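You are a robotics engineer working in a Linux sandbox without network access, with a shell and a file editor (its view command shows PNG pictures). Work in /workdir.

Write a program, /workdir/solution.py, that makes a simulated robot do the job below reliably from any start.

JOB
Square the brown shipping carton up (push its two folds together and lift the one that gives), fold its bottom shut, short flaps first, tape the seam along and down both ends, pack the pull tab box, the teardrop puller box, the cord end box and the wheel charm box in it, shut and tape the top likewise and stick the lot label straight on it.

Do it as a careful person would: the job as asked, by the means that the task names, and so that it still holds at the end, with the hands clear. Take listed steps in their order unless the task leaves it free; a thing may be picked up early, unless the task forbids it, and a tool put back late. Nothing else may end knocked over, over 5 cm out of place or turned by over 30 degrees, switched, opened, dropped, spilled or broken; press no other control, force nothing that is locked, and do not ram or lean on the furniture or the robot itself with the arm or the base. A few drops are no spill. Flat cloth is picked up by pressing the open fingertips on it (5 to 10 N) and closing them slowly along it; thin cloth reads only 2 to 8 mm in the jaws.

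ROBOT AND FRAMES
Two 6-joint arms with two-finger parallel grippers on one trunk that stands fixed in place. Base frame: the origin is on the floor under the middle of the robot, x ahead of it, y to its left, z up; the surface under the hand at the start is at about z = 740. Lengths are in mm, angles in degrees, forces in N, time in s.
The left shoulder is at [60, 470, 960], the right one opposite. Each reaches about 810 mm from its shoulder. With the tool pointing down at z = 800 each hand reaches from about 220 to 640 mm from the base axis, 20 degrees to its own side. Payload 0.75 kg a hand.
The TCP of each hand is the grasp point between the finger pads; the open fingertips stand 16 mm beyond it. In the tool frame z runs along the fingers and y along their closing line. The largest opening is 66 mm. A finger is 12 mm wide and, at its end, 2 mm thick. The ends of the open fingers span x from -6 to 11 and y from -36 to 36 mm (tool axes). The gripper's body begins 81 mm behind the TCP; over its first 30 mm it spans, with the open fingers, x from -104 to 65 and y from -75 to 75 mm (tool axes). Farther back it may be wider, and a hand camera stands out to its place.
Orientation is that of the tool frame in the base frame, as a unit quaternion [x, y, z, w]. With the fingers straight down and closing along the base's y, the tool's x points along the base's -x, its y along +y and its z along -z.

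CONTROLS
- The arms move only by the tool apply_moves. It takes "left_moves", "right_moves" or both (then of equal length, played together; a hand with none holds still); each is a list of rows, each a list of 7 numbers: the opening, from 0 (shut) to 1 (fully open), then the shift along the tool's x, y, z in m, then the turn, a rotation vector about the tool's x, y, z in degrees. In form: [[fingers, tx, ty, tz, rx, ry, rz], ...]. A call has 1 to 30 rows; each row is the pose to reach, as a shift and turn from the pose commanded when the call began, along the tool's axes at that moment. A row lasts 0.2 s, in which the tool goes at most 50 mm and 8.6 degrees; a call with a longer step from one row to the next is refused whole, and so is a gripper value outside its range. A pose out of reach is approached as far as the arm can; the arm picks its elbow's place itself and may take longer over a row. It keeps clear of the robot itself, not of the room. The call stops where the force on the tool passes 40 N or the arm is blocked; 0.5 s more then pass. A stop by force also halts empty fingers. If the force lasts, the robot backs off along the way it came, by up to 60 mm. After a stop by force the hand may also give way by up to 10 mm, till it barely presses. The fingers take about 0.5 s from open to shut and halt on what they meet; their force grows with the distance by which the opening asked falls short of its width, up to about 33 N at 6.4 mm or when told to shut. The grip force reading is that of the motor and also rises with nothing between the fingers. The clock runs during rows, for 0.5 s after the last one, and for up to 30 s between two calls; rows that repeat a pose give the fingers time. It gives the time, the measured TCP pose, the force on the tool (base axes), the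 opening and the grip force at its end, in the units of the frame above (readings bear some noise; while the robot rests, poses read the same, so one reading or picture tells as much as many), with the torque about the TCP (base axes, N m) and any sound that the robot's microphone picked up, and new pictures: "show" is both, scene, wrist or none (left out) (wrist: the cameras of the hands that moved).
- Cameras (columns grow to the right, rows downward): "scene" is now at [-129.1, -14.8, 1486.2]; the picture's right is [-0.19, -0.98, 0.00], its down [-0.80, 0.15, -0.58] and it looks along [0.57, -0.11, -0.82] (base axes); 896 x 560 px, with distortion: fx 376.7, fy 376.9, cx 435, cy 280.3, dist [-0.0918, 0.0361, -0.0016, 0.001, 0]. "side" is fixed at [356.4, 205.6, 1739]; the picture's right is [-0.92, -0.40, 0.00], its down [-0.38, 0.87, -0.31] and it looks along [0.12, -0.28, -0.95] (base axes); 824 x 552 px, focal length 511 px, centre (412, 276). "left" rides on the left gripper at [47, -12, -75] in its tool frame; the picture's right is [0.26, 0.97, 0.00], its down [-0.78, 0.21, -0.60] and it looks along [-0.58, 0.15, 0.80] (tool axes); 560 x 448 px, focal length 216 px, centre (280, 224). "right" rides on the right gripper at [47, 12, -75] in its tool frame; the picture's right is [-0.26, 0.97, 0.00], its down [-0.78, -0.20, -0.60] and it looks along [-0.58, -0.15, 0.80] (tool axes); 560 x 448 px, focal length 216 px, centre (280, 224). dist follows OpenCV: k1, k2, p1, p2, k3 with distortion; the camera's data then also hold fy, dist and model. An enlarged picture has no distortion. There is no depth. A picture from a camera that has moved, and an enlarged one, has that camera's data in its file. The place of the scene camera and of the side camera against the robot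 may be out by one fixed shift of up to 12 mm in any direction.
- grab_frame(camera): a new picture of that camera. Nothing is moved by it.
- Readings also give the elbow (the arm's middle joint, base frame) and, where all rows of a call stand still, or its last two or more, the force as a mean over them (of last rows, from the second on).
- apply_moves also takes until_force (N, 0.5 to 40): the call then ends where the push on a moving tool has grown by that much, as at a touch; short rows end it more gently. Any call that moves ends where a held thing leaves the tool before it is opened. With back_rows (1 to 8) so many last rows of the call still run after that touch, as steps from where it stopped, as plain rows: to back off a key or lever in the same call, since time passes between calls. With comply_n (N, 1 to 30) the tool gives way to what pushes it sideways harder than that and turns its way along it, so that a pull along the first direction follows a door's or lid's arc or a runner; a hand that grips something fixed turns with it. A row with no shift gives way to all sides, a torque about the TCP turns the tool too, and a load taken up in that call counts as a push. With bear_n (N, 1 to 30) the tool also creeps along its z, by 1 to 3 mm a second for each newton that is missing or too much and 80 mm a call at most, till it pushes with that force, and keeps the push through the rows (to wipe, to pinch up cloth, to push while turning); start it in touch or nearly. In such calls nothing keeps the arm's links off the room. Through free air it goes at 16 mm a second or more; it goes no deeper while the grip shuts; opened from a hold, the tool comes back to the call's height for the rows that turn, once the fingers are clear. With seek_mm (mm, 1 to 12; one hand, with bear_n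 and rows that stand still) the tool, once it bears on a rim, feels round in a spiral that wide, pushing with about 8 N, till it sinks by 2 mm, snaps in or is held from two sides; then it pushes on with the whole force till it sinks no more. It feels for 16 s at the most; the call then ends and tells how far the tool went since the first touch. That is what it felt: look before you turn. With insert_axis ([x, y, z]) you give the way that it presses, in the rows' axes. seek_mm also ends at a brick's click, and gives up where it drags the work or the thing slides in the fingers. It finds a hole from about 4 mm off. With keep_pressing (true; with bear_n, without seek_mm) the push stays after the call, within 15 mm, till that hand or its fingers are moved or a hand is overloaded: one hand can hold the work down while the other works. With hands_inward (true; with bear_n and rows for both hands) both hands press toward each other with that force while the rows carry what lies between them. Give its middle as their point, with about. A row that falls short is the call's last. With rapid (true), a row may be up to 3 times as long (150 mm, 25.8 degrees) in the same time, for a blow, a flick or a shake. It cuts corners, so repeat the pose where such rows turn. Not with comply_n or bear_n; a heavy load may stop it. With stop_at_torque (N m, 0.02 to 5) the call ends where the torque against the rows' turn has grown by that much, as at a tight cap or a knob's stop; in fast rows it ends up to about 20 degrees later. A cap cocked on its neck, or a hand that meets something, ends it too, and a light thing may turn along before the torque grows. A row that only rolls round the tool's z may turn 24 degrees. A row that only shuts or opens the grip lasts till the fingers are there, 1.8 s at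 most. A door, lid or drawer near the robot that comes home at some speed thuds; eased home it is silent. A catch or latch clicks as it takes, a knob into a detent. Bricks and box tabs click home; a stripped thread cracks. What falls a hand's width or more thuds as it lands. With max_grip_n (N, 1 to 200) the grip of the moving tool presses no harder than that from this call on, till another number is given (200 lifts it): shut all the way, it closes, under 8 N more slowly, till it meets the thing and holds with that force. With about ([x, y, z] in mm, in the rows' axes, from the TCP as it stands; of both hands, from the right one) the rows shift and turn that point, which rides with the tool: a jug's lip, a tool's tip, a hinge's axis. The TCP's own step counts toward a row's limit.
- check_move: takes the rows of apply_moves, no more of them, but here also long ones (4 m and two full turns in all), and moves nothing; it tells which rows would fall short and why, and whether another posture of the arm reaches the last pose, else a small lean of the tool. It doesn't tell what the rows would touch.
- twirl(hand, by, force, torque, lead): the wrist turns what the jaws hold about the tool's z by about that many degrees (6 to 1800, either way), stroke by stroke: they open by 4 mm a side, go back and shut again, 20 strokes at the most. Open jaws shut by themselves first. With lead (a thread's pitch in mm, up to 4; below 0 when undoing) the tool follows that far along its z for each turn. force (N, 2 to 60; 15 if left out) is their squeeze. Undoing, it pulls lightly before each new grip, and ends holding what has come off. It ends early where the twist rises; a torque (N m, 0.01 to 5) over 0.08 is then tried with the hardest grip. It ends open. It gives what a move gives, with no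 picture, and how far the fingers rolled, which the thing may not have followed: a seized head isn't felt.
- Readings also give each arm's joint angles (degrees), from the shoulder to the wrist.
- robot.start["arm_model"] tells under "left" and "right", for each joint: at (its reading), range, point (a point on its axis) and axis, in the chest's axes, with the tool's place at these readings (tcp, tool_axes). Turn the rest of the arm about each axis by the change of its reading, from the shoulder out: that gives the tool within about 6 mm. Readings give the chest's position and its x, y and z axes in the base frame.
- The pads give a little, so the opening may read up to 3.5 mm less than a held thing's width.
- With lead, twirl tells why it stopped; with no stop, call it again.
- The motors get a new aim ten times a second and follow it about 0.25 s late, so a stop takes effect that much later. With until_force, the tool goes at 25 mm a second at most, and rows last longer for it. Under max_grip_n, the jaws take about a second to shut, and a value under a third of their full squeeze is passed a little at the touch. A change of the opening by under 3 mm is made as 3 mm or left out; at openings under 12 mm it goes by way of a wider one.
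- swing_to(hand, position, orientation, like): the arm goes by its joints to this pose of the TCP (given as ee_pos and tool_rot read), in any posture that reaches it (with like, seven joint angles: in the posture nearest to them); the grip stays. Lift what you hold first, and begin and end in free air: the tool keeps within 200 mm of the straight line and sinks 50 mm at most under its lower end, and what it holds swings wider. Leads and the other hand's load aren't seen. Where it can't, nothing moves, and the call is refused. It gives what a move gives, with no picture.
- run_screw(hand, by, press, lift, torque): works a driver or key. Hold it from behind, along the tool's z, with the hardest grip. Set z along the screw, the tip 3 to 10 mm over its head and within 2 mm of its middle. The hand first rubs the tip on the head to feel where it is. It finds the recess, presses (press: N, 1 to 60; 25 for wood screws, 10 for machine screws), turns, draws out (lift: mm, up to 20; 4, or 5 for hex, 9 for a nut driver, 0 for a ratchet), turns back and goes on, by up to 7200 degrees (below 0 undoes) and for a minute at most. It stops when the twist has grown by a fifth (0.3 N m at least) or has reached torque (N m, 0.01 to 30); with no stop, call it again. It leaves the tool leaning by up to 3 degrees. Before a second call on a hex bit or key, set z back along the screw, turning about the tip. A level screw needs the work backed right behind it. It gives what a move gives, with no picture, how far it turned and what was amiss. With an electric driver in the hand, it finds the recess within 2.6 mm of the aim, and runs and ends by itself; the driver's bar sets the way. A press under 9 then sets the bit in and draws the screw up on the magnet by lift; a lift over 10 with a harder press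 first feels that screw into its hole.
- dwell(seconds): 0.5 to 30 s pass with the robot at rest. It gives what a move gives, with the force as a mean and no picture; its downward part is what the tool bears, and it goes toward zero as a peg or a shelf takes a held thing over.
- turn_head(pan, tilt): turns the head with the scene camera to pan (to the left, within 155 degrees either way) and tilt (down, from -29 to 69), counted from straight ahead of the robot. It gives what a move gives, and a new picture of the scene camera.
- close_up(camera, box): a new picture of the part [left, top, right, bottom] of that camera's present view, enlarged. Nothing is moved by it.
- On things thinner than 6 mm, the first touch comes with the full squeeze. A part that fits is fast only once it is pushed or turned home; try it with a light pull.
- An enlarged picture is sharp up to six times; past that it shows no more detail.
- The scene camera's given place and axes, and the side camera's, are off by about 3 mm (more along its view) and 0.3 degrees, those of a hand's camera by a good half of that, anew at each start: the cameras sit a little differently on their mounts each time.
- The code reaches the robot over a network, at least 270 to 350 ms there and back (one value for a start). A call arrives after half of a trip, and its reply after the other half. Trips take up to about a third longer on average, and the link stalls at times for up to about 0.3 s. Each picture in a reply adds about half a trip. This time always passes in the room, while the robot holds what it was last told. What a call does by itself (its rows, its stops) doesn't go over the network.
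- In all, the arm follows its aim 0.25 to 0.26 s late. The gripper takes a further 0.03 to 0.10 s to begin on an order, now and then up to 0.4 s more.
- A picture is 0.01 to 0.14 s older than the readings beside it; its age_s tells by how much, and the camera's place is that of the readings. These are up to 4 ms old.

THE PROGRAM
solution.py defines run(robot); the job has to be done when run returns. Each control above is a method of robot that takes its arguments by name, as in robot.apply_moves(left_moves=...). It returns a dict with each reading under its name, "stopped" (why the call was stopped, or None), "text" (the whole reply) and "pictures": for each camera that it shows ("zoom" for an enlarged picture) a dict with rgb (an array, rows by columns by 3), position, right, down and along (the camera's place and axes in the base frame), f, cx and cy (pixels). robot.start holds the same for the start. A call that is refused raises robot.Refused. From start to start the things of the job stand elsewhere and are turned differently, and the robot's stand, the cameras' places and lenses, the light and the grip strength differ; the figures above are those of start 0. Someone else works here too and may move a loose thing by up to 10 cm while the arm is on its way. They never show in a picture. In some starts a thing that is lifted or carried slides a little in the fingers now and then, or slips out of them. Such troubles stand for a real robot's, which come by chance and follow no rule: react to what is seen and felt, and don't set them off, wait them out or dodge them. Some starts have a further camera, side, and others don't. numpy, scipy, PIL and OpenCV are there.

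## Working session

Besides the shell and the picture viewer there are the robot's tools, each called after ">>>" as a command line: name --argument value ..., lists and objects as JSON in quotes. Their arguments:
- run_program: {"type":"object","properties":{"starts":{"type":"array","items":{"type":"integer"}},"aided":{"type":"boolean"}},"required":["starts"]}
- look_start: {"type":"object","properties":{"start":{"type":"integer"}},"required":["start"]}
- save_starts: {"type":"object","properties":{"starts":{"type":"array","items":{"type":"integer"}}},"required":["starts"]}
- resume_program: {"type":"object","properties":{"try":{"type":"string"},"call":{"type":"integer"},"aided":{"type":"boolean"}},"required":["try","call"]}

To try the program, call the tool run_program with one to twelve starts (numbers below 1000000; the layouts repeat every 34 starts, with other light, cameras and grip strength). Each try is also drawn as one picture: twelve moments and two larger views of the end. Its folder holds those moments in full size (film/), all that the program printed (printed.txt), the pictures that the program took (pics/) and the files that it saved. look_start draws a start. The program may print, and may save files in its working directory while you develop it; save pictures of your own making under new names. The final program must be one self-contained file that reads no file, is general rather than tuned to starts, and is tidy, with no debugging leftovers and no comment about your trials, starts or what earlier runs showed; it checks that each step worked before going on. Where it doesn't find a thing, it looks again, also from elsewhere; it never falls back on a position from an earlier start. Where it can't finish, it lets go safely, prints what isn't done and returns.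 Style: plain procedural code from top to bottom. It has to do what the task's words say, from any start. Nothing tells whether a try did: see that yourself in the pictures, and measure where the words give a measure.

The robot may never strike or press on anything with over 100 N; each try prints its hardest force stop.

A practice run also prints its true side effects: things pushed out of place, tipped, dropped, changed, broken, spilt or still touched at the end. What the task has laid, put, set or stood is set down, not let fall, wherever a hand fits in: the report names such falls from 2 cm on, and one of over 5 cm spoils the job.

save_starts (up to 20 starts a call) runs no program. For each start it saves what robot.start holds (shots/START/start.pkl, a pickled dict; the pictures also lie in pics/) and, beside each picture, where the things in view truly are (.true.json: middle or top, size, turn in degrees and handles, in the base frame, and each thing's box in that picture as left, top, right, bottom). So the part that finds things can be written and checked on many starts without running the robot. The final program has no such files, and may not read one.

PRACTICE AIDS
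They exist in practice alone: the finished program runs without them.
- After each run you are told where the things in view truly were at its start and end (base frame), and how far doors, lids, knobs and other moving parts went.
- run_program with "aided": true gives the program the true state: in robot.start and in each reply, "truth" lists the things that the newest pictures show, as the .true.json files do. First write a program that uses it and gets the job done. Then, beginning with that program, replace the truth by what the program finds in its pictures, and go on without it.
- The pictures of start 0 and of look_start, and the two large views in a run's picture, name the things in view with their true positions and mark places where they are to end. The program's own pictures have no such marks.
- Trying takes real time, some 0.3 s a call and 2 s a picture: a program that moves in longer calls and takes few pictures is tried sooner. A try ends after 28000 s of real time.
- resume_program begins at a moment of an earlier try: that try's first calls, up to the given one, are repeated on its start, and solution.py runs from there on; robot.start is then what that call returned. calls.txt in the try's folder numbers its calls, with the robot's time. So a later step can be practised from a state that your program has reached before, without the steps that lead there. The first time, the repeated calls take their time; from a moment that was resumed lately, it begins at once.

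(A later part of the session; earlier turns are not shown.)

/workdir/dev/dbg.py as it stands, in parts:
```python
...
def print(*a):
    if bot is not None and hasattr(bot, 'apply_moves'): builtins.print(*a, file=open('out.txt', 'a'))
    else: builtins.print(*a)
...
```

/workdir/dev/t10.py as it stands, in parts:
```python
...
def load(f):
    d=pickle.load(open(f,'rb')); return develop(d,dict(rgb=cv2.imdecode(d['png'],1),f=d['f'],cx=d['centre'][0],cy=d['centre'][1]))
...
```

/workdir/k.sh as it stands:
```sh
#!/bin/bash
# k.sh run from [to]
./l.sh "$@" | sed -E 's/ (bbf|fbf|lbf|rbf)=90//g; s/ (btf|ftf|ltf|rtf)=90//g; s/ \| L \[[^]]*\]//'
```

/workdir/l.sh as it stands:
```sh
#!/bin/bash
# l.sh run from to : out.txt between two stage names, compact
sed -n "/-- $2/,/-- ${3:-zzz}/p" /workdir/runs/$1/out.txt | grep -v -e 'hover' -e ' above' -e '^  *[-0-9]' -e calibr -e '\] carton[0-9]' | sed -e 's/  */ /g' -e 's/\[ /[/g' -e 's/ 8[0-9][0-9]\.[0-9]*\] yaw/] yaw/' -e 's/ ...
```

View /workdir/v/a.png

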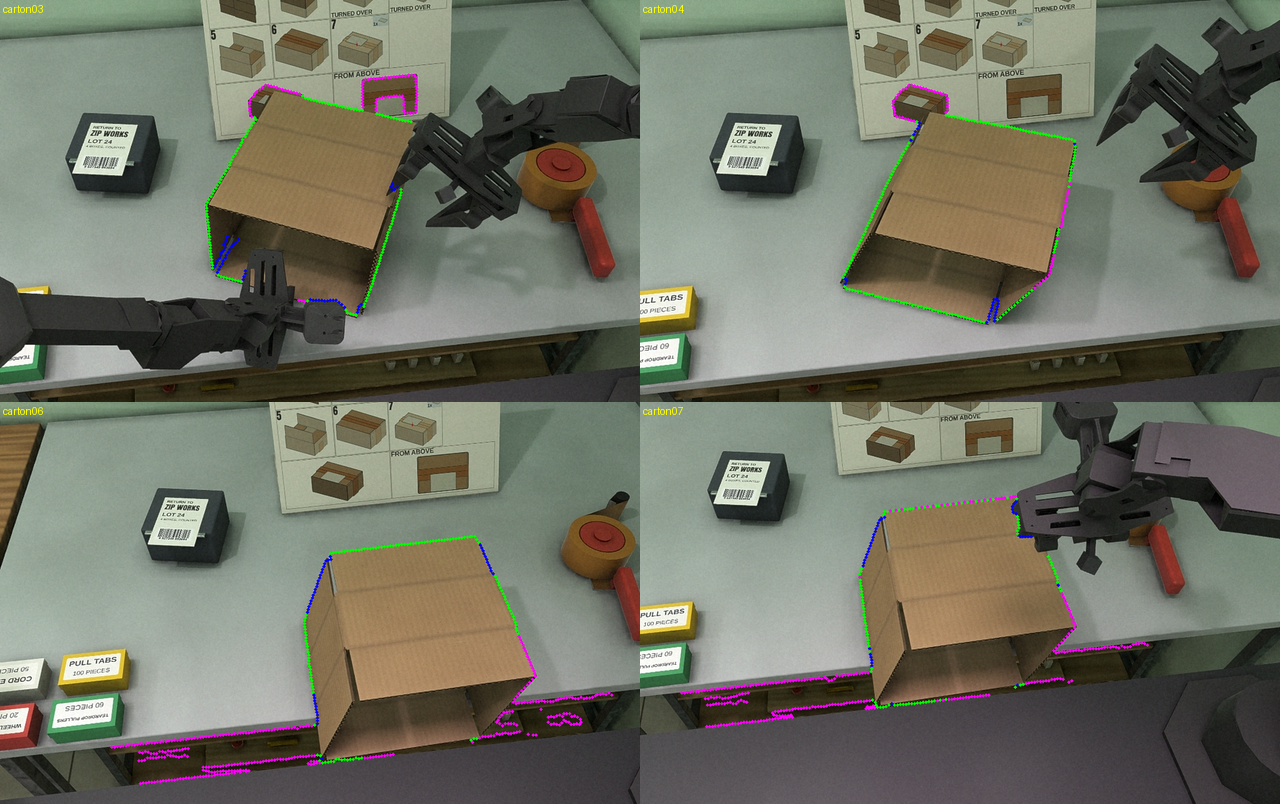

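```bash
cd /workdir && echo ==47; CUT=150 ./k.sh 088_start47 0 2>/dev/null | sed -n '/-- stand/,$p' | head -60; tail -12 runs/088_start47/log.txt | cut -c1-330
```

```text
==47
559 tape_up:1358 rest:819 l [240 520 1040] e[-1.2 -0.4 0.1] r[0 -0 -0] F[-7 -2 -7] w45.8 q[-15 -32 120 -0 92 -15] | r [240 -520 1040] e[-1.8 0.4 0.6] r[-0 0 0] F[7 -2 5] w23.5 q[-15 -34 123 -0 91 -15]
568 tape_up:1360 shift_carton:1447 take_carton:1413 l [272 192 991] e[-1.5 -1.5 1 ] r[-0 -0 -0] F[3 -5 1] w65.8 q[52 -29 149 11 -1 -3] | r [442 -251 973] e[0.7 0.1 0.7] r[0 0 0] F[-4 -1 2] w65.7 q[5 38 80 64 108 -99]
571 let_go:1572 r [466 -288 1000] e[-0.1 -1.2 1.3] r[-0 0 -0] F[1 -1 -7] w65.7 q[1 39 71 64 115 -94]
575 tape_up:1357 let_go:1572 l [248 223 1023] e[0.8 0.4 -1.2] r[1 0 0] F[4 -5 -2] w65.8 q[52 -43 149 -2 13 10]
577 tape_up:1358 rest:818 l [249 223 1022] e[-0.1 0.2 -0.3] r[0 0 0] F[4 -6 1] w65.8 q[52 -43 149 -2 13 10] | r [466 -289 1001] e[0.6 -0.3 1.4] r[0 -0 0] F[-10 -0 0] w65.7 q[1 39 70 64 115 -94]
583 tape_up:1358 rest:819 l [240 520 1040] e[-0.9 -0.4 0.2] r[-0 0 -0] F[-4 -2 -7] w65.8 q[-15 -32 119 -0 92 -15] | r [240 -520 1040] e[1.2 -0.9 0.1] r[-0 0 -0] F[6 -1 5] w65.7 q[-16 -33 121 0 92 -16]
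593 tape_up:1360 shift_carton:1447 take_carton:1413 l [272 192 992] e[0.2 -0.7 0.6] r[-0 -0 0] F[5 -6 0] w65.8 q[52 -29 149 13 -0 -4] | r [442 -251 974] e[0.4 -0.2 0.3] r[-0 0 0] F[-15 -1 0] w65.7 q[5 38 79 64 108 -99]
596 let_go:1572 r [467 -287 1000] e[1 -1.3 1.3] r[-0 -0 -0] F[-0 -0 -6] w65.7 q[1 40 70 64 115 -94]
600 tape_up:1357 let_go:1572 l [248 223 1024] e[1.8 -4.5 8.4] r[-2 -2 -0] F[2 -2 -2] w65.8 q[52 -43 149 0 11 8]
602 tape_up:1358 rest:818 l [250 218 1033] e[0.4 0.2 0.9] r[-0 -0 -0] F[3 -4 4] w65.8 q[52 -43 149 -0 10 9] | r [468 -289 1001] e[1 -0.3 1.3] r[-0 -0 0] F[-11 -1 1] w65.7 q[1 40 69 64 115 -94]
608 tape_up:1358 rest:819 l [240 520 1040] e[-0.1 -0.4 0.6] r[0 0 -0] F[-5 -3 -7] w65.8 q[-15 -31 119 -0 92 -15] | r [240 -520 1040] e[0.9 -0 0.8] r[-0 -0 -0] F[6 -1 6] w65.7 q[-15 -34 121 -0 92 -15]
618 tape_up:1360 shift_carton:1447 take_carton:1413 l [271 187 991] e[-1.3 -1.5 0.7] r[-0 0 -0] F[4 -5 1] w65.8 q[53 -28 149 8 -2 1] | r [452 -239 970] e[0.6 0.2 1.2] r[0 -0 0] F[-4 0 1] w65.7 q[7 41 75 67 109 -103]
```

```bash
cd /workdir && cat l.sh; echo ==48; sed -n '/-- gun/,$p' runs/088_start48/out.txt | cut -c1-200 | sed -E 's/ (bbf|fbf|lbf|rbf)=90//g' | tail -52
```

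```text
#!/bin/bash
# l.sh run from to : out.txt between two stage names, compact
sed -n "/-- $2/,/-- ${3:-zzz}/p" /workdir/runs/$1/out.txt | grep -v -e 'hover' -e ' above' -e '^  *[-0-9]' -e calibr -e '\] carton[0-9]' | sed -e 's/  */ /g' -e 's/\[ /[/g' -e 's/ 8[0-9][0-9]\.[0-9]*\] yaw/] yaw/' -e 's/ 7[0-9][0-9]\.[0-9]*\] yaw/] yaw/' -e 's/ tilt 0//' -e 's/ [lr]w=[89][0-9]//g' -e 's/; the commanded.*//' -e 's/(the readings.*//' | cut -c1-${CUT:-170}
==48
[528] -- gunb
[540] carton13 [373.6 -93.2  24.9  -1.8] share 0.85
clasped   t=553 d [ -2.4   6.5 862.6] yaw 0.5 tilt 1 bbf=51 fbf=52 lbf=87 lw=90 rbf=87 rw=90 | L [-1.1  0.4  0.1] R [-0.5  2.5  2.2] 
down      t=557 d [ -3.1   9.2 861.2] yaw 0.1 tilt 0 bbf=51 fbf=51 lbf=87 lw=90 rbf=87 rw=90 | L [-1.9  3.9  4.9] R [-1.4  4.8  3.8] 
[561] carton14 [382.4 -98.6  21.3  -0.3] share 0.89
[569] carton15 [382.5 -98.6  21.3  -0.2] share 0.90
shut      t=578 d [  0.6   5.1 862.1] yaw -0.5 tilt 1 lw=90 | L [ 5.6 -1.1 -2.1] R [-0.5 -0.5 -0.1] 
[578] carton16 [382.5 -97.1  21.3  -0.4] share 0.86
[578] gapes 94.6 100.0
[600]   gun true roller [-184.4  -33.1   20.6] rot [ 0.3  4.9 -0.7] seen [-179.   -32.2    5. ]
[605] gun17 [-3.5  0.2 -2.  -1.1  5.3 -0. ] share 0.62
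[605]   gun true roller [-181.   -34.7   21.8] rot [ 0.5  3.9 -0.8] seen [-181.3  -31.6   20.2]
[605] carton18 [382.4 -97.   21.1  -0.4] share 0.86
[612] gun19 [-4.2  0.2 -1.6 -0.9  5.1 -0.1] share 0.60
[612]   gun true roller [-181.6  -23.5   25.1] rot [ 0.   3.6 -1.2] seen [-182.1  -31.6   19.9]
   >> heard: thud
   >> stopped in row 8 (right hand): the held thing left the tool; the commanded pose is now the measured one
Trying again, as the tape gun slipped out of the hand.
[624] search tape gun
   !! limit right [ 619.5 -511.4  898.5] [  -3.8   59.1   24.5   -1.1  103.6 -104.9]
   !! limit right [ 702.6 -513.5  823. ] [  -3.9   70.     9.5   -0.    94.4 -110.4]
   !! limit right [ 704.7 -512.4  802. ] [  -3.7   70.     9.5   -0.    92.5 -110.2]
   !! limit right [ 704.7 -512.4  802. ] [  -3.7   70.     9.5   -0.    92.5 -110.2]
   !! limit right [ 704.7 -512.4  802. ] [  -3.7   70.     9.5   -0.    92.5 -110.2]
   !! limit right [ 704.7 -512.4  792.7] [  -3.7   70.     9.5   -0.    91.7 -110.2]
   >> stopped in row 7 (right hand): the force on the tool passed its limit at 40 N (the readings are from after the stop); the commanded pose is now the measured one
Trying again, as the tape gun was not gripped.
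   !! limit right [ 704.7 -512.4  774. ] [  -3.7   64.2   24.5   -0.    82.2 -110.2]
   !! limit right [ 609.3 -507.2 1000. ] [  -3.8   46.6   28.5   -0.   104.4 -110.2]
[679] carton20 [382.9 -96.9  21.4  -0.2] share 0.89
shut      t=693 d [ -0.6   4.9 861.3] yaw -0.5 tilt 0 lw=90 | L [ 4.1 -0.8 -2.1] R [ 0.2 -0.2 -1. ] 
[693] carton21 [382.5 -96.   21.1  -0.3] share 0.85
[693] gapes 94.7 100.0
[693] search tape gun
   !! limit right [ 618.5 -520.7  919.7] [ -5.1  57.1  24.2  -0.2 104.5 -95.8]
   !! limit right [ 678.8 -521.9  823. ] [  -4.8   63.9   24.2   -0.    88.1 -101.2]
   !! limit right [ 681.7 -520.   802. ] [  -4.6   64.6   24.2   -0.    86.2 -101. ]
   !! limit right [ 681.7 -520.   802. ] [  -4.6   64.6   24.2   -0.    86.2 -101. ]
   !! limit right [ 681.7 -520.   802. ] [  -4.6   64.6   24.2   -0.    86.2 -101. ]
   !! limit right [ 681.7 -520.   792.7] [  -4.6   65.2   24.2   -0.    85.4 -101. ]
TROUBLE Trouble('the tape gun was not gripped') ['run:2101', 'job:2090', 'attempt:1584', 'tape_up:1363', 'take_gun:1258', 'grip_gun:1225']
```

```bash
cd /workdir && awk '$1>=595 && $1<=622' runs/088_start48/log.txt | cut -c1-220; cat runs/088_start48/printed.txt | tail -20 | cut -c1-400; echo ==49;  sed -n '/-- gunt/,$p' runs/088_start49/out.txt | cut -c1-200 | sed -E 's/ (bbf|fbf|lbf|rbf)=90//g' | tail -52
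```

```text
600 tape_up:1363 take_gun:1259 r [385 -490 827] e[0.3 -0.8 1.4] r[-1 1 1] F[2 0 1] w21.8 q[30 24 136 -80 64 67]
605 tape_up:1363 take_gun:1261 r [450 -420 1020] e[0.5 1.9 -0.7] r[-1 0 1] F[1 3 -13] w21.8 q[33 -3 138 -109 61 1]
612 tape_up:1364 tape_seam:1314 r [444 -257 1131] e[0.1 3.1 -1.3] r[-0 -0 0] F[2 4 -13] w21.8 q[36 -13 132 -156 37 -45]
620 tape_up:1364 tape_seam:1317 r [438 -227 862] e[2.8 -0.3 4 ] r[-0 -1 0] F[5 4 -4] w0.0 q[34 -7 139 -162 41 -13]
TROUBLE the tape gun was not gripped ['attempt:1584', 'tape_up:1363', 'take_gun:1258', 'grip_gun:1225']
==49
[1128] gun36 [ 0.1 -0.8 -0.2 -0.   4.1 -0.1] share 0.84
[1128]   gun true roller [-177.8  -37.7   17.7] rot [ 0.7  3.3 -0.4] seen [-178.1  -32.6   17.8]
[1128] carton37 [400.2 -83.2  21.7  -0.9] share 0.67
[1137] gun38 [-0.4 -0.6  0.   0.1  4.1 -0.2] share 0.58
[1137]   gun true roller [-175.2  -31.4   21.7] rot [-0.3  3.6 -0.3] seen [-178.7  -32.3   17.8]
gun       t=1146 d [ -0.8   4.4 787.3] yaw -0.3 tilt nan btf=90 ftf=90 ltf=90 lw=91 | L [ 5.7  4.2 -4.8] R [-0.4  0.5  0.6] roller [-137.6    0.4  785.5] a 92
   >> heard: rip
[1150] wall-46    F 4.5 w 22.3 pry 0.0
[1151] wall-46    F 4.3 w 23.0 pry -2.9
[1153] wall-46    F 4.4 w 24.1 pry -6.6
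[1154] wall-46    F 4.7 w 24.8 pry -9.7
[1156] wall-46    F 4.8 w 25.6 pry -11.7
[1157] wall-46    F 5.1 w 25.9 pry -13.7
[1159] wall-46    F 5.4 w 26.3 pry -15.7
   >> heard: rip
[1161] wall-30    F 5.2 w 26.6 pry -15.7
   >> heard: rip
[1163] wall-14    F 5.2 w 26.6 pry -15.7
   >> heard: rip
[1164] wall2    F 4.1 w 26.6 pry -15.7
[1166] wall2    F 5.0 w 26.6 pry -17.7
over      t=1170 d [ -1.2   4.4 787.4] yaw -0.3 tilt 0 btf=90 ftf=90 ltf=90 lw=91 | L [ 5.5  4.3 -4.8] R [0.6 2.8 1.7] roller [-91.1   0.5 852.1] a 93
   >> heard: rip
edge      t=1174 d [ -1.1   4.3 787.3] yaw -0.3 tilt 0 btf=90 ftf=90 ltf=90 lw=91 | L [ 5.5  4.3 -4.8] R [2.3 2.4 1.9] roller [-84.6   4.  846. ] a 92
   >> heard: rip, rip
half      t=1183 d [ -1.    4.6 787.3] yaw -0.2 tilt 0 btf=90 ftf=90 ltf=90 lw=91 rtf=90 | L [ 5.3 10.6 -3. ] R [5.2 2.7 1.9] roller [ 10.3   3.  845.6] a 92
   >> heard: rip
s60       t=1186 d [ -1.    4.6 787.3] yaw -0.2 tilt 0 btf=90 ftf=90 ltf=90 lw=91 rtf=90 | L [ 5.3 10.5 -3. ] R [-4.9 -2.3 -0. ] roller [ 51.4  -3.3 846.2] a 60
   >> heard: rip
s92       t=1189 d [ -1.    4.6 787.3] yaw -0.2 tilt 0 btf=90 ftf=90 ltf=90 lw=91 rtf=90 | L [ 5.3 10.6 -3. ] R [-3.2 -6.5 -4.9] roller [ 81.4  -5.8 844.7] a 44
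   >> heard: rip
s112      t=1192 d [ -0.9   4.7 787.3] yaw -0.3 tilt 0 btf=90 ftf=90 ltf=90 lw=91 rtf=90 | L [ 5.3 10.6 -3. ] R [-3.9 -5.4 -6.2] roller [ 95.8  -3.7 847.3] a 40
s132      t=1194 d [ -0.9   4.7 787.3] yaw -0.3 tilt 0 btf=90 ftf=90 ltf=90 lw=91 rtf=90 | L [ 5.3 10.6 -2.9] R [  5.9  -3.1 -10.1] roller [138.1  -1.9 834.2] a 47
beyond    t=1198 d [ -0.9   4.7 787.3] yaw -0.3 tilt 0 btf=90 ftf=90 ltf=90 lw=91 rtf=90 | L [ 5.4 10.5 -2.9] R [1.8 6.5 5.9] roller [136.5   8.5 830.8] a 37
   >> stopped in row 5 (right hand): the force on the tool passed its limit at 40 N (the readings are from after the stop); the commanded pose is now the measured one
   >> stopped in row 4 (right hand): the force on the tool passed its limit at 40 N (the readings are from after the stop); the commanded pose is now the measured one
   >> stopped in row 2 (right hand): the force on the tool passed its limit at 40 N (the readings are from after the stop); the commanded pose is now the measured one
   >> stopped in row 2 (right hand): the force on the tool passed its limit at 40 N (the readings are from after the stop); the commanded pose is now the measured one
Trying again, as stopped in row 2 (right hand): the force on the tool passed its limit at 40 N (the readings are from after the stop); the commanded pose is now the measured one.
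   >> stopped in row 4 (right hand): the force on the tool passed its limit at 40 N (the readings are from after the stop); the commanded pose is now the measured one
   >> stopped in row 3 (right hand): the force on the tool passed its limit at 40 N (the readings are from after the stop); the commanded pose is now the measured one
The tape gun could not be set down gently, as stopped in row 3 (right hand): the force on the tool passed its limit at 40 N (the readings are from after the stop); the commanded pose is now the measur
   >> heard: snap
[1247] carton39 [400.2 -82.9  22.1  -0.5] share 0.56
   >> heard: thud
shut      t=1262 d [ -1.2   4.6 787.3] yaw -0.3 tilt 0 btf=90 ftf=90 ltf=90 lw=91 rtf=90 | L [ 9.1 -3.3 -4.7] R [-1.1  1.4  1.5] 
[1262] carton40 [400.4 -83.5  22.2  -0.9] share 0.60
[1262] gapes 109.9 100.0
[1262] search tape gun
Trying again, as the tape gun was not found.
[1276] search tape gun
TROUBLE Trouble('the tape gun was not found') ['run:2101', 'job:2090', 'attempt:1584', 'tape_up:1363', 'take_gun:1258', 'grip_gun:1219', 'hover:871', 'find:861']
```

View /workdir/runs/088_start48/film.png

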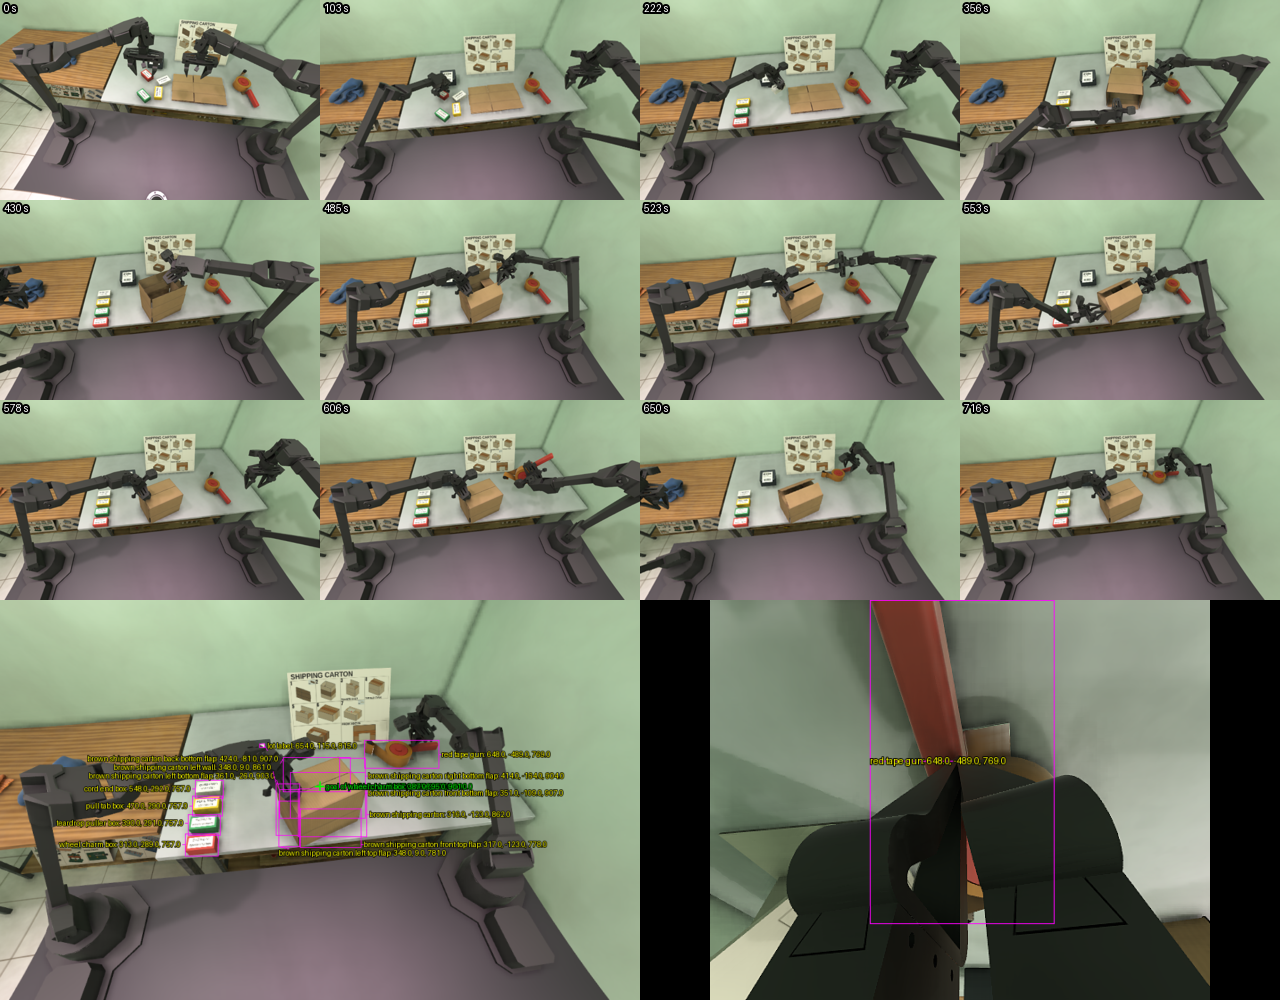

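```bash
cd /workdir && grep site runs/088_start49/out.txt; awk '$1>=1184 && $1<=1250' runs/088_start49/log.txt | cut -c1-300; echo; for s in 37 38 45 49; do echo == $s; grep -h "site" runs/088_start$s/out.txt; grep "tape_seam:13[34][0-9]" runs/088_start$s/log.txt | grep -v " l \[.*w[0-9.]* q\[[^]]*\]$" | awk '{print}' | grep -E "tape_seam:(1337|1339|1340)" | cut -c1-60,100-260 | head -0; done; grep -n "def tape_seam" runs/088_start49/solution.py
```

```text
[70] site [ 505.  -130.    -2.2] [ 505.8 -139.8    1. ] 336 487
1186 tape_up:1364 tape_seam:1334 r [378 -27 848] e[-0.4 -5.4 -0 ] r[-1 1 -1] F[-0 -10 7] w21.6 q[76 27 96 -105 60 -83]
1189 tape_up:1364 tape_seam:1334 r [366 2 848] e[-4.9 -5.4 -4.9] r[-1 2 -1] F[-1 -15 6] w22.0 q[81 40 77 -98 64 -107]
1192 tape_up:1364 tape_seam:1334 r [359 21 848] e[-3.6 -5.6 -6.2] r[-1 2 -1] F[-1 -16 5] w22.0 q[83 45 68 -96 65 -112]
1194 tape_up:1364 tape_seam:1334 r [351 39 848] e[-5.1 4.4 -10.1] r[2 1 -0] F[-1 -19 -1] w21.6 q[84 49 61 -96 66 -113]
1198 tape_up:1364 tape_seam:1337 r [350 43 828] e[5.4 4.1 5.9] r[1 -2 0] F[-2 -23 -0] w21.6 q[85 58 51 -98 68 -123]
1214 tape_up:1364 tape_seam:1339 l [436 3 838] e[0.9 -0 0.1] r[0 -0 0] F[-4 3 2] w29.5 q[37 53 55 45 72 -101] | r [357 41 808] e[3.7 2.5 6.4] r[0 -1 0] F[1 10 -10] w21.6 q[85 58 56 -102 67 -117]
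1214 tape_up:1364 tape_seam:1339 l [436 3 838] e[0.9 -0 0.1] r[0 -0 0] F[-4 3 2] w29.5 q[37 53 55 45 72 -101] | r [357 41 808] e[3.7 2.5 6.4] r[0 -1 0] F[1 10 -10] w21.6 q[85 58 56 -102 67 -117]
1214 tape_up:1364 tape_seam:1339 l [436 3 838] e[0.9 -0 0.1] r[0 -0 0] F[-4 3 2] w29.5 q[37 53 55 45 72 -101] | r [357 41 808] e[3.7 2.5 6.4] r[0 -1 0] F[1 10 -10] w21.6 q[85 58 56 -102 67 -117]
1214 tape_up:1364 tape_seam:1339 l [436 3 838] e[0.9 -0 0.1] r[0 -0 0] F[-4 3 2] w29.5 q[37 53 55 45 72 -101] | r [357 41 808] e[3.7 2.5 6.4] r[0 -1 0] F[1 10 -10] w21.6 q[85 58 56 -102 67 -117]
1221 let_go:1556 put_gun_down:1271 l [437 3 838] e[1.6 -0.9 -0.3] r[0 -0 1] F[-7 6 2] w29.5 q[37 53 54 44 71 -100] | r [302 143 921] e[-1 1.9 5.6] r[-0 -2 1] F[2 9 -7] w21.6 q[84 57 63 -107 67 -105]
1221 let_go:1556 put_gun_down:1271 r [302 143 921] e[-1 1.9 5.6] r[-0 -2 1] F[2 9 -7] w21.6 q[84 57 63 -107 67 -105]
1225 let_go:1572 r [260 127 1000] e[-1.6 -0.2 -0.7] r[0 0 -0] F[0 2 -7] w34.6 q[89 45 71 -100 70 -110]
1232 tape_up:1357 let_go:1572 l [452 30 1000] e[-0.9 3.1 -3.2] r[0 -0 0] F[-15 9 -5] w42.5 q[34 46 37 42 92 -86]
1234 tape_up:1358 rest:818 l [451 33 1000] e[1.4 -1 -2.1] r[-0 -0 0] F[2 -2 0] w42.5 q[34 47 36 42 92 -85] | r [258 127 1000] e[-0.5 -0.6 2.7] r[0 -0 0] F[0 9 -4] w34.6 q[89 44 71 -100 70 -110]
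1247 tape_up:1358 rest:819 l [240 520 1040] e[-1.5 0.2 -0.3] r[0 0 0] F[4 2 4] w42.5 q[-16 -32 120 -0 92 -16] | r [240 -520 1040] e[0.6 -0.2 -0.4] r[0 0 0] F[-6 3 -7] w34.6 q[-15 -32 123 0 90 -15]
1250 tape_up:1362 hold_shut:1117 l [240 520 1040] e[-1.7 0.2 -0.5] r[0 0 0] F[3 2 2] w42.5 q[-16 -32 121 -0 92 -16]

== 37
[99] site [ 475.  -110.    -4.5] [468.  -92.9  -0.1] 282 490
== 38
[107] site [ 475.  -125.   -11.2] [ 440.7 -123.1   -0.9] 240 493
== 45
[98] site [ 475.  -180.   -24.8] [ 510.2 -150.3   -7.1] 282 445
== 49
[70] site [ 505.  -130.    -2.2] [ 505.8 -139.8    1. ] 336 487
1306:def tape_seam():
```

```bash
cd /workdir && CUT=130 ./k.sh 088_start47 shortb | head -30; grep -A40 -e '-- stand' runs/088_start47/out.txt | grep "carton[0-9]" | cut -c1-70; echo == 38; grep -n -B3 -A6 -e "stopped" -e "Trying" runs/088_start38/out.txt | cut -c1-170 | sed -E 's/ (bbf|fbf|lbf|rbf)=90//g' | head -70
```

```text
[429] -- shortb
creased t=447 d [-2.1 -5.4] yaw 1.5 rbf=14 R [1.3 -1.3 0.7] 
pushed t=460 d [-1.4 0.8] yaw -0.6 rbf=97 R [-2.5 -3.2 -6.6] 
[473] straddle [-3.1 0.5 -5. ]
 >> stopped in row 3 (right hand): the held thing left the tool
straddled t=478 d [-1.6 -6.8] yaw 2.0 rbf=152 R [2.8 1.8 3.5] 
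left pushed t=484 d [8.3 -3.5] yaw -0.6 lbf=88 rbf=114 R [5.9 0.2 1. ] 
shorts t=488 d [8. -3.7] yaw -0.8 lbf=88 R [-0.4 -0.5 1.6] 
near 48 t=501 d [-3.6 5.3] yaw -1.4 fbf=44 lbf=89 R [-3.9 1.4 2. ] 
near 76 t=509 d [3.9 1.9] yaw -0.1 fbf=73 lbf=89 R [-0.3 0.4 2.1] 
near off t=511 d [3.4 2.2] yaw -0.1 fbf=72 lbf=89 R [-0.9 -0.5 -0. ] 
near t=514 d [5.8 0.9] yaw -0.0 tilt 1 R [-1. -0.4 -0. ] 
far t=530 d [0.1 4.7] yaw -1.7 tilt 1 bbf=71 R [-4.5 2. 2.7] 
lifted t=533 d [1.2 4.4] yaw -1.9 tilt 1 bbf=70 fbf=80 lbf=89 R [-4. 1.3 1.8] 
both t=536 d [1.3 3.7] yaw -1.9 bbf=70 fbf=80 lbf=89 R [-3.9 1.1 1.4] 
out t=540 d [0.3 3.3] yaw -2.5 tilt 1 bbf=69 fbf=64 lbf=88 rbf=89 R [-1.9 -0.3 1. ] 
shut t=543 d [2.4 -0.2 863. ] yaw -2.3 tilt 2 ftf=2 R [-2.2 -0.2 2.3] 
[543] gapes 99.8 100.0
[547] -- gunb
 >> left hand out of reach, approached as far as the arm can: row 23 (row 23: the arm can't take that pose from this posture; shor
Trying again, as a pose was out of reach.
 >> left hand out of reach, approached as far as the arm can: row 23 (row 23: the arm can't take that pose from this posture; shor
Trying again, as a pose was out of reach.
 !! limit left [248.4 222.5 1023.6] [53.5 -38.9 150.1 172.2 -8.7 -163.4]
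 >> left hand out of reach, approached as far as the arm can: row 24 (row 24: the arm can't take that pose from this posture; shor
TROUBLE Trouble('a pose was out of reach') ['run:2101', 'job:2090', 'attempt:1584', 'tape_up:1360', 'shift_carton:1447', 'take_car
[392] carton03 [ 476.8 -106.8   -2.1   85.9] share 0.74
[402] carton04 [ 475.9 -107.    -2.3   85.9] share 0.62
[426] carton05 [386.9 -43.4  -0.2  -5.8] share 0.86
[434] carton06 [387.4 -42.5   0.3  -5.6] share 0.77
[453] carton07 [ 377.5 -113.7   24.9   -3.6] share 0.71
[467] carton08 [ 379.1 -113.5   25.8   -3.8] share 0.62
[493] carton09 [ 369.3 -107.4   27.8   -3.8] share 0.54
[520] carton10 [ 366.1 -102.6   30.8   -1.6] share 0.59
[543] carton11 [ 366.4 -100.4   29.    -2.9] share 0.51
[559] carton12 [367.5 -98.5  30.4  -2. ] share 0.72
[583] carton13 [367.6 -98.6  30.5  -1.9] share 0.72
[608] carton14 [367.7 -98.7  30.4  -1.8] share 0.72
== 38
10-[107] site [ 475.  -125.   -11.2] [ 440.7 -123.1   -0.9] 240 493
11-[111] -- park
12-[121] hover wheel [ 1.9 -2.4  0. ] [ 5.5 -2.5  0. ]
13:Trying again, as the wheel charm box was not gripped.
14-[141] search wheel charm box
15-[160] hover teard [ 0.5 -2.2 -0.5] [ 5.5 -0.9 -1. ]
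16-[172] lifted teard in hand [16.5 -3.6 -6.6] tilt 7 w 54.2
17-[184] above teard in hand [11.3  5.8 -5.1] tilt 13 w 54.2
18-[192] parked teard [ 7. -1. -1.]
19-[206] hover pull  [-0.1 -2.3 -0.5] [ 3.2 -1.3 -0.5]
20-[219] lifted pull  in hand [ 13.7   0.8 -13.9] tilt 0 w 51.8
21:   >> stopped in row 5 (left hand): the held thing left the tool; the commanded pose is now the measured one
22:Trying again, as the pull tab box slipped out of the hand.
23-[232] search pull tab box
24-[249] hover pull  [ 0.4 -2.4 -0.5] [ 4.1 -1.4 -1. ]
25-[260] lifted pull  in hand [ 14.5   0.9 -15.1] tilt 0 w 51.8
26-[269] above pull  in hand [ 10.5   6.7 -13. ] tilt 0 w 51.8
27-[277] parked pull  [ 8. -1. -1.]
28-[291] hover cord  [ 0.5 -2.5  0.5] [ 2.6 -3.   0. ]
--
232-   >> heard: rip, snap, rip
233-[1294] wall-52    F 4.7 w 24.5 pry 8.2
234-   >> heard: snap
235:   >> stopped in row 7 (right hand): the force on the tool passed its limit at 40 N (the readings are from after the stop); the commanded pose is now the measured one
236:Trying again, as stopped in row 7 (right hand): the force on the tool passed its limit at 40 N (the readings are from after the stop); the commanded pose is now the m
237-[1310] gun36 [-9.8 -0.6 -3.  -0.5  0.1  0.6] share 0.74
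238-[1310]   gun true roller [-191.4  -40.1    1. ] rot [-0.6  0.1  1.4] seen [-188.4  -34.7    2.7]
239-[1349] carton37 [380.5 -96.6  20.9   0.6] share 0.86
240-shut      t=1364 d [  3.4   1.3 787.4] yaw 0.2 tilt 0 btf=90 ftf=90 ltf=90 lw=89 rtf=90 | L [ 8.  -2.3 -2.7] R [ 1.8 -0.6 -1.7] 
241-[1364] carton38 [381.  -97.2  20.4  -0.5] share 0.67
242-[1364] gapes 107.1 100.0
```

```bash
cd /workdir && for s in 35 37 38 45 49; do echo == $s; grep -E "tape_seam:(1334|1337|1339|1340|1342|1346)" runs/088_start$s/log.txt | sed -E 's/tape_up:[0-9]+ //; s/ l \[.*\| / /; s/ r\[[^]]*\]//' | awk '{k=$2" "$3; if (k!=p || $2 ~ /1339|1337|1346/) print; p=k}' | cut -c1-150 | tail -14; done
```

```text
== 35
720 tape_seam:1334 r [359 -41 921] e[-2.8 -5.4 -2.4] F[-1 -10 6] w22.4 q[78 18 93 -96 59 -97]
731 tape_seam:1337 r [331 29 901] e[3.8 2.6 8.4] F[-0 -23 -3] w21.8 q[87 50 51 -93 69 -132]
734 tape_seam:1339 r [335 20 899] e[3.9 4.9 3.9] F[1 29 -9] w21.8 q[87 48 56 -94 68 -130]
736 tape_seam:1340 tape_wall:1295 r [336 17 897] e[9.8 -6.9 10.6] F[-2 -18 -3] w23.4 q[86 49 56 -95 70 -132]
750 tape_seam:1342 r [336 17 857] e[5.5 -3.4 3.8] F[-1 28 -10] w27.8 q[86 45 68 -98 69 -129]
754 tape_seam:1346 r [316 39 959] e[5.7 2.2 4.9] F[1 14 -6] w22.1 q[83 22 79 -92 61 -95]
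== 37
650 tape_seam:1334 r [359 -41 921] e[-1.9 -5.5 -0.2] F[-2 -12 5] w22.3 q[78 17 95 -96 60 -97]
661 tape_seam:1337 r [332 30 901] e[5.5 4.3 9.2] F[-0 -3 -2] w21.6 q[87 49 53 -94 70 -131]
664 tape_seam:1339 r [335 20 899] e[3.6 5.9 4.9] F[1 29 -8] w21.6 q[87 47 58 -95 69 -128]
666 tape_seam:1340 tape_wall:1295 r [336 17 897] e[8.7 -4.7 9.9] F[-4 -18 -3] w23.1 q[86 48 58 -96 71 -130]
678 tape_seam:1342 r [336 17 857] e[7 -4.8 5.9] F[-1 26 -11] w26.0 q[85 43 70 -98 70 -124]
681 tape_seam:1346 r [317 39 959] e[6.6 2.2 5.1] F[1 14 -6] w22.1 q[82 21 80 -93 62 -95]
1179 tape_seam:1334 r [360 -43 848] e[-0.9 -5.7 1 ] F[0 -9 8] w22.1 q[78 23 101 -104 63 -82]
1190 tape_seam:1337 r [333 28 828] e[4.8 4.3 7 ] F[-0 -22 0] w21.6 q[87 54 59 -98 70 -120]
1193 tape_seam:1339 r [336 19 826] e[4.6 5.7 3.5] F[1 26 -12] w21.6 q[86 53 62 -99 70 -118]
1194 tape_seam:1340 tape_wall:1295 r [337 16 824] e[10.3 -4.8 7.7] F[-3 -16 -1] w22.9 q[86 53 62 -99 72 -120]
1208 tape_seam:1342 r [337 16 784] e[2.3 -2.9 2.1] F[0 27 -14] w26.7 q[85 50 72 -101 71 -115]
1212 tape_seam:1346 r [318 38 886] e[5.3 3.1 2.2] F[2 18 -9] w22.1 q[82 26 88 -100 64 -80]
== 38
703 tape_seam:1342 r [324 16 857] e[5.6 -5.5 3.3] F[-2 24 -12] w25.5 q[86 41 77 -104 67 -115]
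707 tape_seam:1346 r [304 37 959] e[6.5 0.2 0.3] F[-1 4 -11] w22.8 q[83 20 86 -100 61 -88]
1267 tape_seam:1334 r [359 -38 848] e[1.1 -6.7 1.3] F[-1 -9 8] w22.0 q[78 26 99 -107 63 -81]
1279 tape_seam:1337 r [333 33 828] e[3.7 4.1 3.1] F[-1 -20 0] w21.7 q[86 57 55 -99 68 -120]
1282 tape_seam:1339 r [336 24 826] e[4.6 3.4 2.7] F[2 25 -12] w21.7 q[86 55 59 -100 68 -119]
1284 tape_seam:1340 tape_wall:1295 r [337 21 824] e[6.5 -2.8 5.9] F[-2 -8 -0] w22.4 q[85 56 59 -100 70 -120]
1296 tape_seam:1342 r [337 21 784] e[4.4 -6.9 0.9] F[-1 24 -13] w24.8 q[84 52 70 -102 69 -110]
1300 tape_seam:1346 r [330 31 765] e[4.4 4.7 4.1] F[2 16 -12] w21.7 q[84 51 74 -106 67 -92]
1447 tape_seam:1334 r [360 -41 848] e[0.8 -6 2.7] F[-0 -9 8] w21.7 q[77 25 102 -110 64 -78]
1458 tape_seam:1337 r [333 30 828] e[3.1 4.9 5.4] F[-0 -18 1] w21.7 q[86 55 59 -101 68 -117]
1461 tape_seam:1339 r [337 21 826] e[2.2 5.8 2.9] F[2 23 -12] w21.7 q[86 53 64 -103 68 -115]
1463 tape_seam:1340 tape_wall:1295 r [338 18 824] e[6.7 -3.4 5.1] F[-4 -12 0] w22.8 q[85 54 63 -103 69 -116]
1475 tape_seam:1342 r [338 18 784] e[2.4 -5.7 1.3] F[-0 24 -13] w25.2 q[84 51 73 -105 69 -108]
1478 tape_seam:1346 r [319 40 886] e[5.3 3.1 2.2] F[2 17 -10] w22.8 q[82 27 89 -105 64 -76]
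== 45
616 tape_seam:1334 r [359 -41 921] e[-4 -4.9 -2 ] F[-1 -9 4] w22.8 q[77 16 96 -98 56 -95]
626 tape_seam:1337 r [328 29 901] e[4.5 4.9 8.4] F[-0 -19 -2] w21.8 q[87 46 58 -96 67 -128]
630 tape_seam:1339 r [332 20 899] e[2.3 7.2 2 ] F[1 25 -9] w21.8 q[86 45 62 -97 66 -126]
631 tape_seam:1340 tape_wall:1295 r [334 17 897] e[14.3 -8.2 14 ] F[-0 -0 -0] w23.8 q[85 45 62 -97 69 -128]
642 tape_seam:1342 r [334 17 857] e[7.2 -7 7.5] F[-1 24 -9] w28.0 q[85 42 73 -100 67 -126]
646 tape_seam:1346 r [314 38 959] e[5 1.8 2.4] F[1 6 -10] w23.2 q[82 20 82 -94 59 -94]
1156 tape_seam:1334 r [362 -37 848] e[-2.8 -6.6 -1.8] F[-1 -8 6] w22.8 q[78 25 98 -103 62 -84]
1167 tape_seam:1337 r [335 34 828] e[3.9 3.8 7.6] F[-1 -20 -1] w21.8 q[86 57 52 -97 70 -124]
1171 tape_seam:1339 r [339 25 826] e[3.3 4.8 3 ] F[2 26 -13] w21.8 q[86 55 57 -98 69 -121]
1172 tape_seam:1340 tape_wall:1295 r [340 22 824] e[11.8 -9.6 10.5] F[-3 -14 -0] w23.8 q[85 56 57 -98 71 -123]
1184 tape_seam:1342 r [340 22 784] e[5.6 -7.6 8.9] F[-2 24 -11] w27.8 q[84 53 67 -100 71 -120]
1194 tape_seam:1346 r [321 44 886] e[4.6 2.8 1.9] F[2 17 -7] w23.2 q[82 27 85 -99 63 -82]
== 49
614 tape_seam:1334 r [376 -32 921] e[-0.9 -5.7 -0.1] F[-1 -11 4] w21.6 q[76 18 94 -100 56 -95]
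625 tape_seam:1337 r [346 38 901] e[6 5.1 8.8] F[-1 -22 -2] w21.6 q[85 50 53 -96 66 -130]
628 tape_seam:1339 r [350 29 899] e[3.4 6.5 2.8] F[1 27 -8] w21.6 q[85 48 58 -97 65 -127]
630 tape_seam:1340 tape_wall:1295 r [352 26 897] e[10.7 -4.5 10.1] F[-3 -14 -2] w23.0 q[84 48 57 -97 67 -129]
643 tape_seam:1342 r [352 26 857] e[7 -4.1 4 ] F[-1 27 -11] w26.6 q[84 44 69 -101 66 -124]
647 tape_seam:1346 r [332 47 959] e[5.1 0.4 0 ] F[0 6 -10] w22.0 q[81 23 79 -94 59 -94]
1186 tape_seam:1334 r [378 -27 848] e[-0.4 -5.4 -0 ] F[-0 -10 7] w21.6 q[76 27 96 -105 60 -83]
1198 tape_seam:1337 r [350 43 828] e[5.4 4.1 5.9] F[-2 -23 -0] w21.6 q[85 58 51 -98 68 -123]
1214 tape_seam:1339 r [357 41 808] e[3.7 2.5 6.4] F[1 10 -10] w21.6 q[85 58 56 -102 67 -117]
1214 tape_seam:1339 r [357 41 808] e[3.7 2.5 6.4] F[1 10 -10] w21.6 q[85 58 56 -102 67 -117]
1214 tape_seam:1339 r [357 41 808] e[3.7 2.5 6.4] F[1 10 -10] w21.6 q[85 58 56 -102 67 -117]
1214 tape_seam:1339 r [357 41 808] e[3.7 2.5 6.4] F[1 10 -10] w21.6 q[85 58 56 -102 67 -117]
```

```bash
cd /workdir && cat dev/win.py; cat dev/lay.py; python3 - <<'E'
import pickle,numpy as np
np.set_printoptions(precision=0,suppress=True,linewidth=200)
L=pickle.load(open('dev/layouts.pkl','rb'))
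for n in sorted(L): print(n,np.array(L[n]['edges']),'flat',L[n]['flat carton'],'gun',L[n]['tape gun'],'label',L[n]['label'])
E
```

```text
import sys,pickle,numpy as np
sys.argv=sys.argv[:1]+['none']
src=open('/workdir/dev/dry.py').read().split("st=pickle.load(open('/workdir/shots/29")[0]
exec(src)
st=pickle.load(open('/workdir/shots/29/start.pkl','rb'))
class D2(Dry):
    def apply_moves(s,**k):
        for h in HANDS:
            if h+'_moves' not in k: continue
            p0,R0=s.cmd[h]; q=s.q[h]
            for r in k[h+'_moves']:
                s.cmd[h]=p0+R0@vec(r[1:4])*1000,R0@rot(r[4:]); s.g[h]=r[0]; q,m=inverse(h,*s.cmd[h],q)
                if s.on: s.Q[h].append(np.r_[arm[h]['q'],q])
            s.q[h]=q
        return s.reply()
def test(pose,top):
    d=D2(st); d.on=False; d.Q={h:[] for h in HANDS}
    for h in HANDS: restart(h)
    carton.clear(); stand_at(vec(pose)); carton.update(top=top,bent={}); gun['slip']=np.zeros(6)
    rest(*HANDS); arm['right'].update(contact=MIDDLE,holds='tape gun'); seen['tape gun']=vec(450,-535,0)
    go('right',via('right',*gun_raised(seen['tape gun'],1,60)[:2])); go('right',gun_aloft()); G['hold_shut']()
    d.on=True; G['tape_seam']()
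    L,R=vec(d.Q['left']),vec(d.Q['right'])
    return L[:,8].min(),R[:,8].min(),np.abs(R[:,9]).max(),np.abs(R[:,11]).max(),R[:,10].max()
if __name__=='__main__':
  for top in (909,836):
    print('top',top)
    for yaw in (5,13,21,29):
        for y in (-130,-100,-70):
            print(yaw,y,' | '.join(f"{x}: "+' '.join(f'{v:.0f}' for v in test((x,y,yaw),top)) for x in (350,378,405)))
import json,glob,numpy as np,cv2
def truth(s):
    T={}
    for f in glob.glob(f'/workdir/shots/{s}/pics/*.true.json'):
        t=json.load(open(f))
        for x in (t if isinstance(t,list) else t.get('things',t)): T[x['name'].replace('brown shipping carton','C')]=x
    return T
if __name__=='__main__':
    import pickle,sys
    sys.path.insert(0,'/workdir/dev'); from rect import *
    tiles=[]
    for s in range(34):
        T=truth(s); st=pickle.load(open(f'/workdir/shots/{s}/start.pkl','rb'))
        f=lambda n:'%4d %4d %4d'%(*T[n]['centre'][:2],T[n]['yaw']) if n in T else '   -    -    -'
        print(s,'C',f('C'),'|gun',f('red tape gun'),'|fd',f('label feeder'),'side' in st['pictures'])
        c=st['pictures']['scene']
        im=rect(c,A(0,0,740),A(0,-1,0),A(1,0,0),(-600,750),(150,900),s=.24,grid=100)
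        cv2.putText(im,str(s),(150,20),0,.6,(255,0,0),2); tiles.append(im)
    tiles+= [tiles[0]*0]
    Image.fromarray(np.vstack([np.hstack(tiles[i:i+5]) for i in range(0,35,5)])).save('/workdir/v/a.png')
0 [250. 395.] flat [ 519. -168.   -5.] gun [ 473. -498.    6.] label [645.  87.  -5.]
1 [300. 445.] flat [ 420. -115.   25.] gun [ 500. -490.   20.] label [654. 119.  12.]
2 [219. 445.] flat [ 459. -113.    2.] gun [ 442. -452.   15.] label [592.  98.  16.]
3 [300. 495.] flat [469. -88.  -0.] gun [ 500. -491.   10.] label [654. 165.   0.]
4 [219. 495.] flat [ 441. -126.   -1.] gun [ 428. -504.    6.] label [587. 166.   0.]
5 [219. 445.] flat [ 330. -193.   37.] gun [ 392. -587.   22.] label [554. 115.   0.]
6 [219. 345.] flat [ 366. -237.   -0.] gun [ 398. -636.   10.] label [554.  15.   0.]
7 [219. 445.] flat [ 411. -154.    2.] gun [ 454. -499.   17.] label [575.  96.  13.]
8 [250. 395.] flat [ 398. -198.   32.] gun [ 461. -634.    4.] label [604.  70.   3.]
9 [250. 520.] flat [411. -84.  18.] gun [ 469. -396.    4.] label [604. 215.   0.]
10 [300. 445.] flat [ 529. -185.    4.] gun [ 488. -553.    7.] label [654. 115.   0.]
11 [250. 395.] flat [ 514. -161.   -8.] gun [ 496. -512.    0.] label [638.  75.   9.]
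12 [250. 495.] flat [ 487. -140.  -26.] gun [ 505. -544.  -10.] label [645. 171. -11.]
13 [300. 495.] flat [470. -87.  -0.] gun [ 500. -487.   10.] label [654. 165.   0.]
14 [300. 445.] flat [ 479. -134.    0.] gun [ 512. -536.    9.] label [654. 115.   0.]
15 [322. 492.] flat [ 504. -140.    1.] gun [ 546. -539.    4.] label [704. 158.   1.]
16 [300. 445.] flat [ 464. -140.   -1.] gun [ 490. -538.   10.] label [654. 115.   0.]
17 [219. 495.] flat [ 358. -105.   15.] gun [ 456. -485.    5.] label [598. 157.  11.]
18 [219. 345.] flat [ 433. -208.    5.] gun [ 437. -598.   20.] label [596.  21.   8.]
19 [250. 345.] flat [ 468. -211.  -16.] gun [ 444. -618.   22.] label [601.  37.   0.]
20 [219. 395.] flat [ 452. -272.   20.] gun [ 447. -616.   11.] label [598.  69.   0.]
21 [250. 395.] flat [ 436. -239.  -28.] gun [ 439. -640.    2.] label [605.  58. -18.]
22 [250. 445.] flat [ 431. -131.   16.] gun [ 510. -507.   19.] label [647.  98.  -1.]
23 [250. 395.] flat [ 383. -212.   -0.] gun [ 455. -566.   27.] label [604.  65.   0.]
24 [250. 495.] flat [488. -87. -23.] gun [ 450. -491.    0.] label [600. 175.  -8.]
25 [250. 395.] flat [ 403. -195.    7.] gun [ 436. -566.   -4.] label [603.  80.  -6.]
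26 [300. 445.] flat [ 472. -137.   -0.] gun [ 505. -535.   10.] label [654. 115.   0.]
27 [219. 495.] flat [ 417. -127.   -5.] gun [ 471. -452.  -12.] label [594. 174.  -3.]
28 [250. 395.] flat [ 476. -102.   28.] gun [ 522. -530.   -2.] label [640.  75. -17.]
29 [300. 520.] flat [503. -33.  -2.] gun [ 496. -487.    7.] label [654. 215.   0.]
30 [219. 495.] flat [ 433. -145.  -19.] gun [ 458. -539.   -6.] label [599. 164.   5.]
31 [250. 395.] flat [ 409. -224.    7.] gun [ 447. -593.   11.] label [604.  65.   0.]
32 [219. 395.] flat [ 427. -240.   21.] gun [ 449. -631.   22.] label [592.  46.   6.]
33 [250. 445.] flat [ 501. -197.   -5.] gun [ 482. -545.   16.] label [622. 102.  -4.]
```

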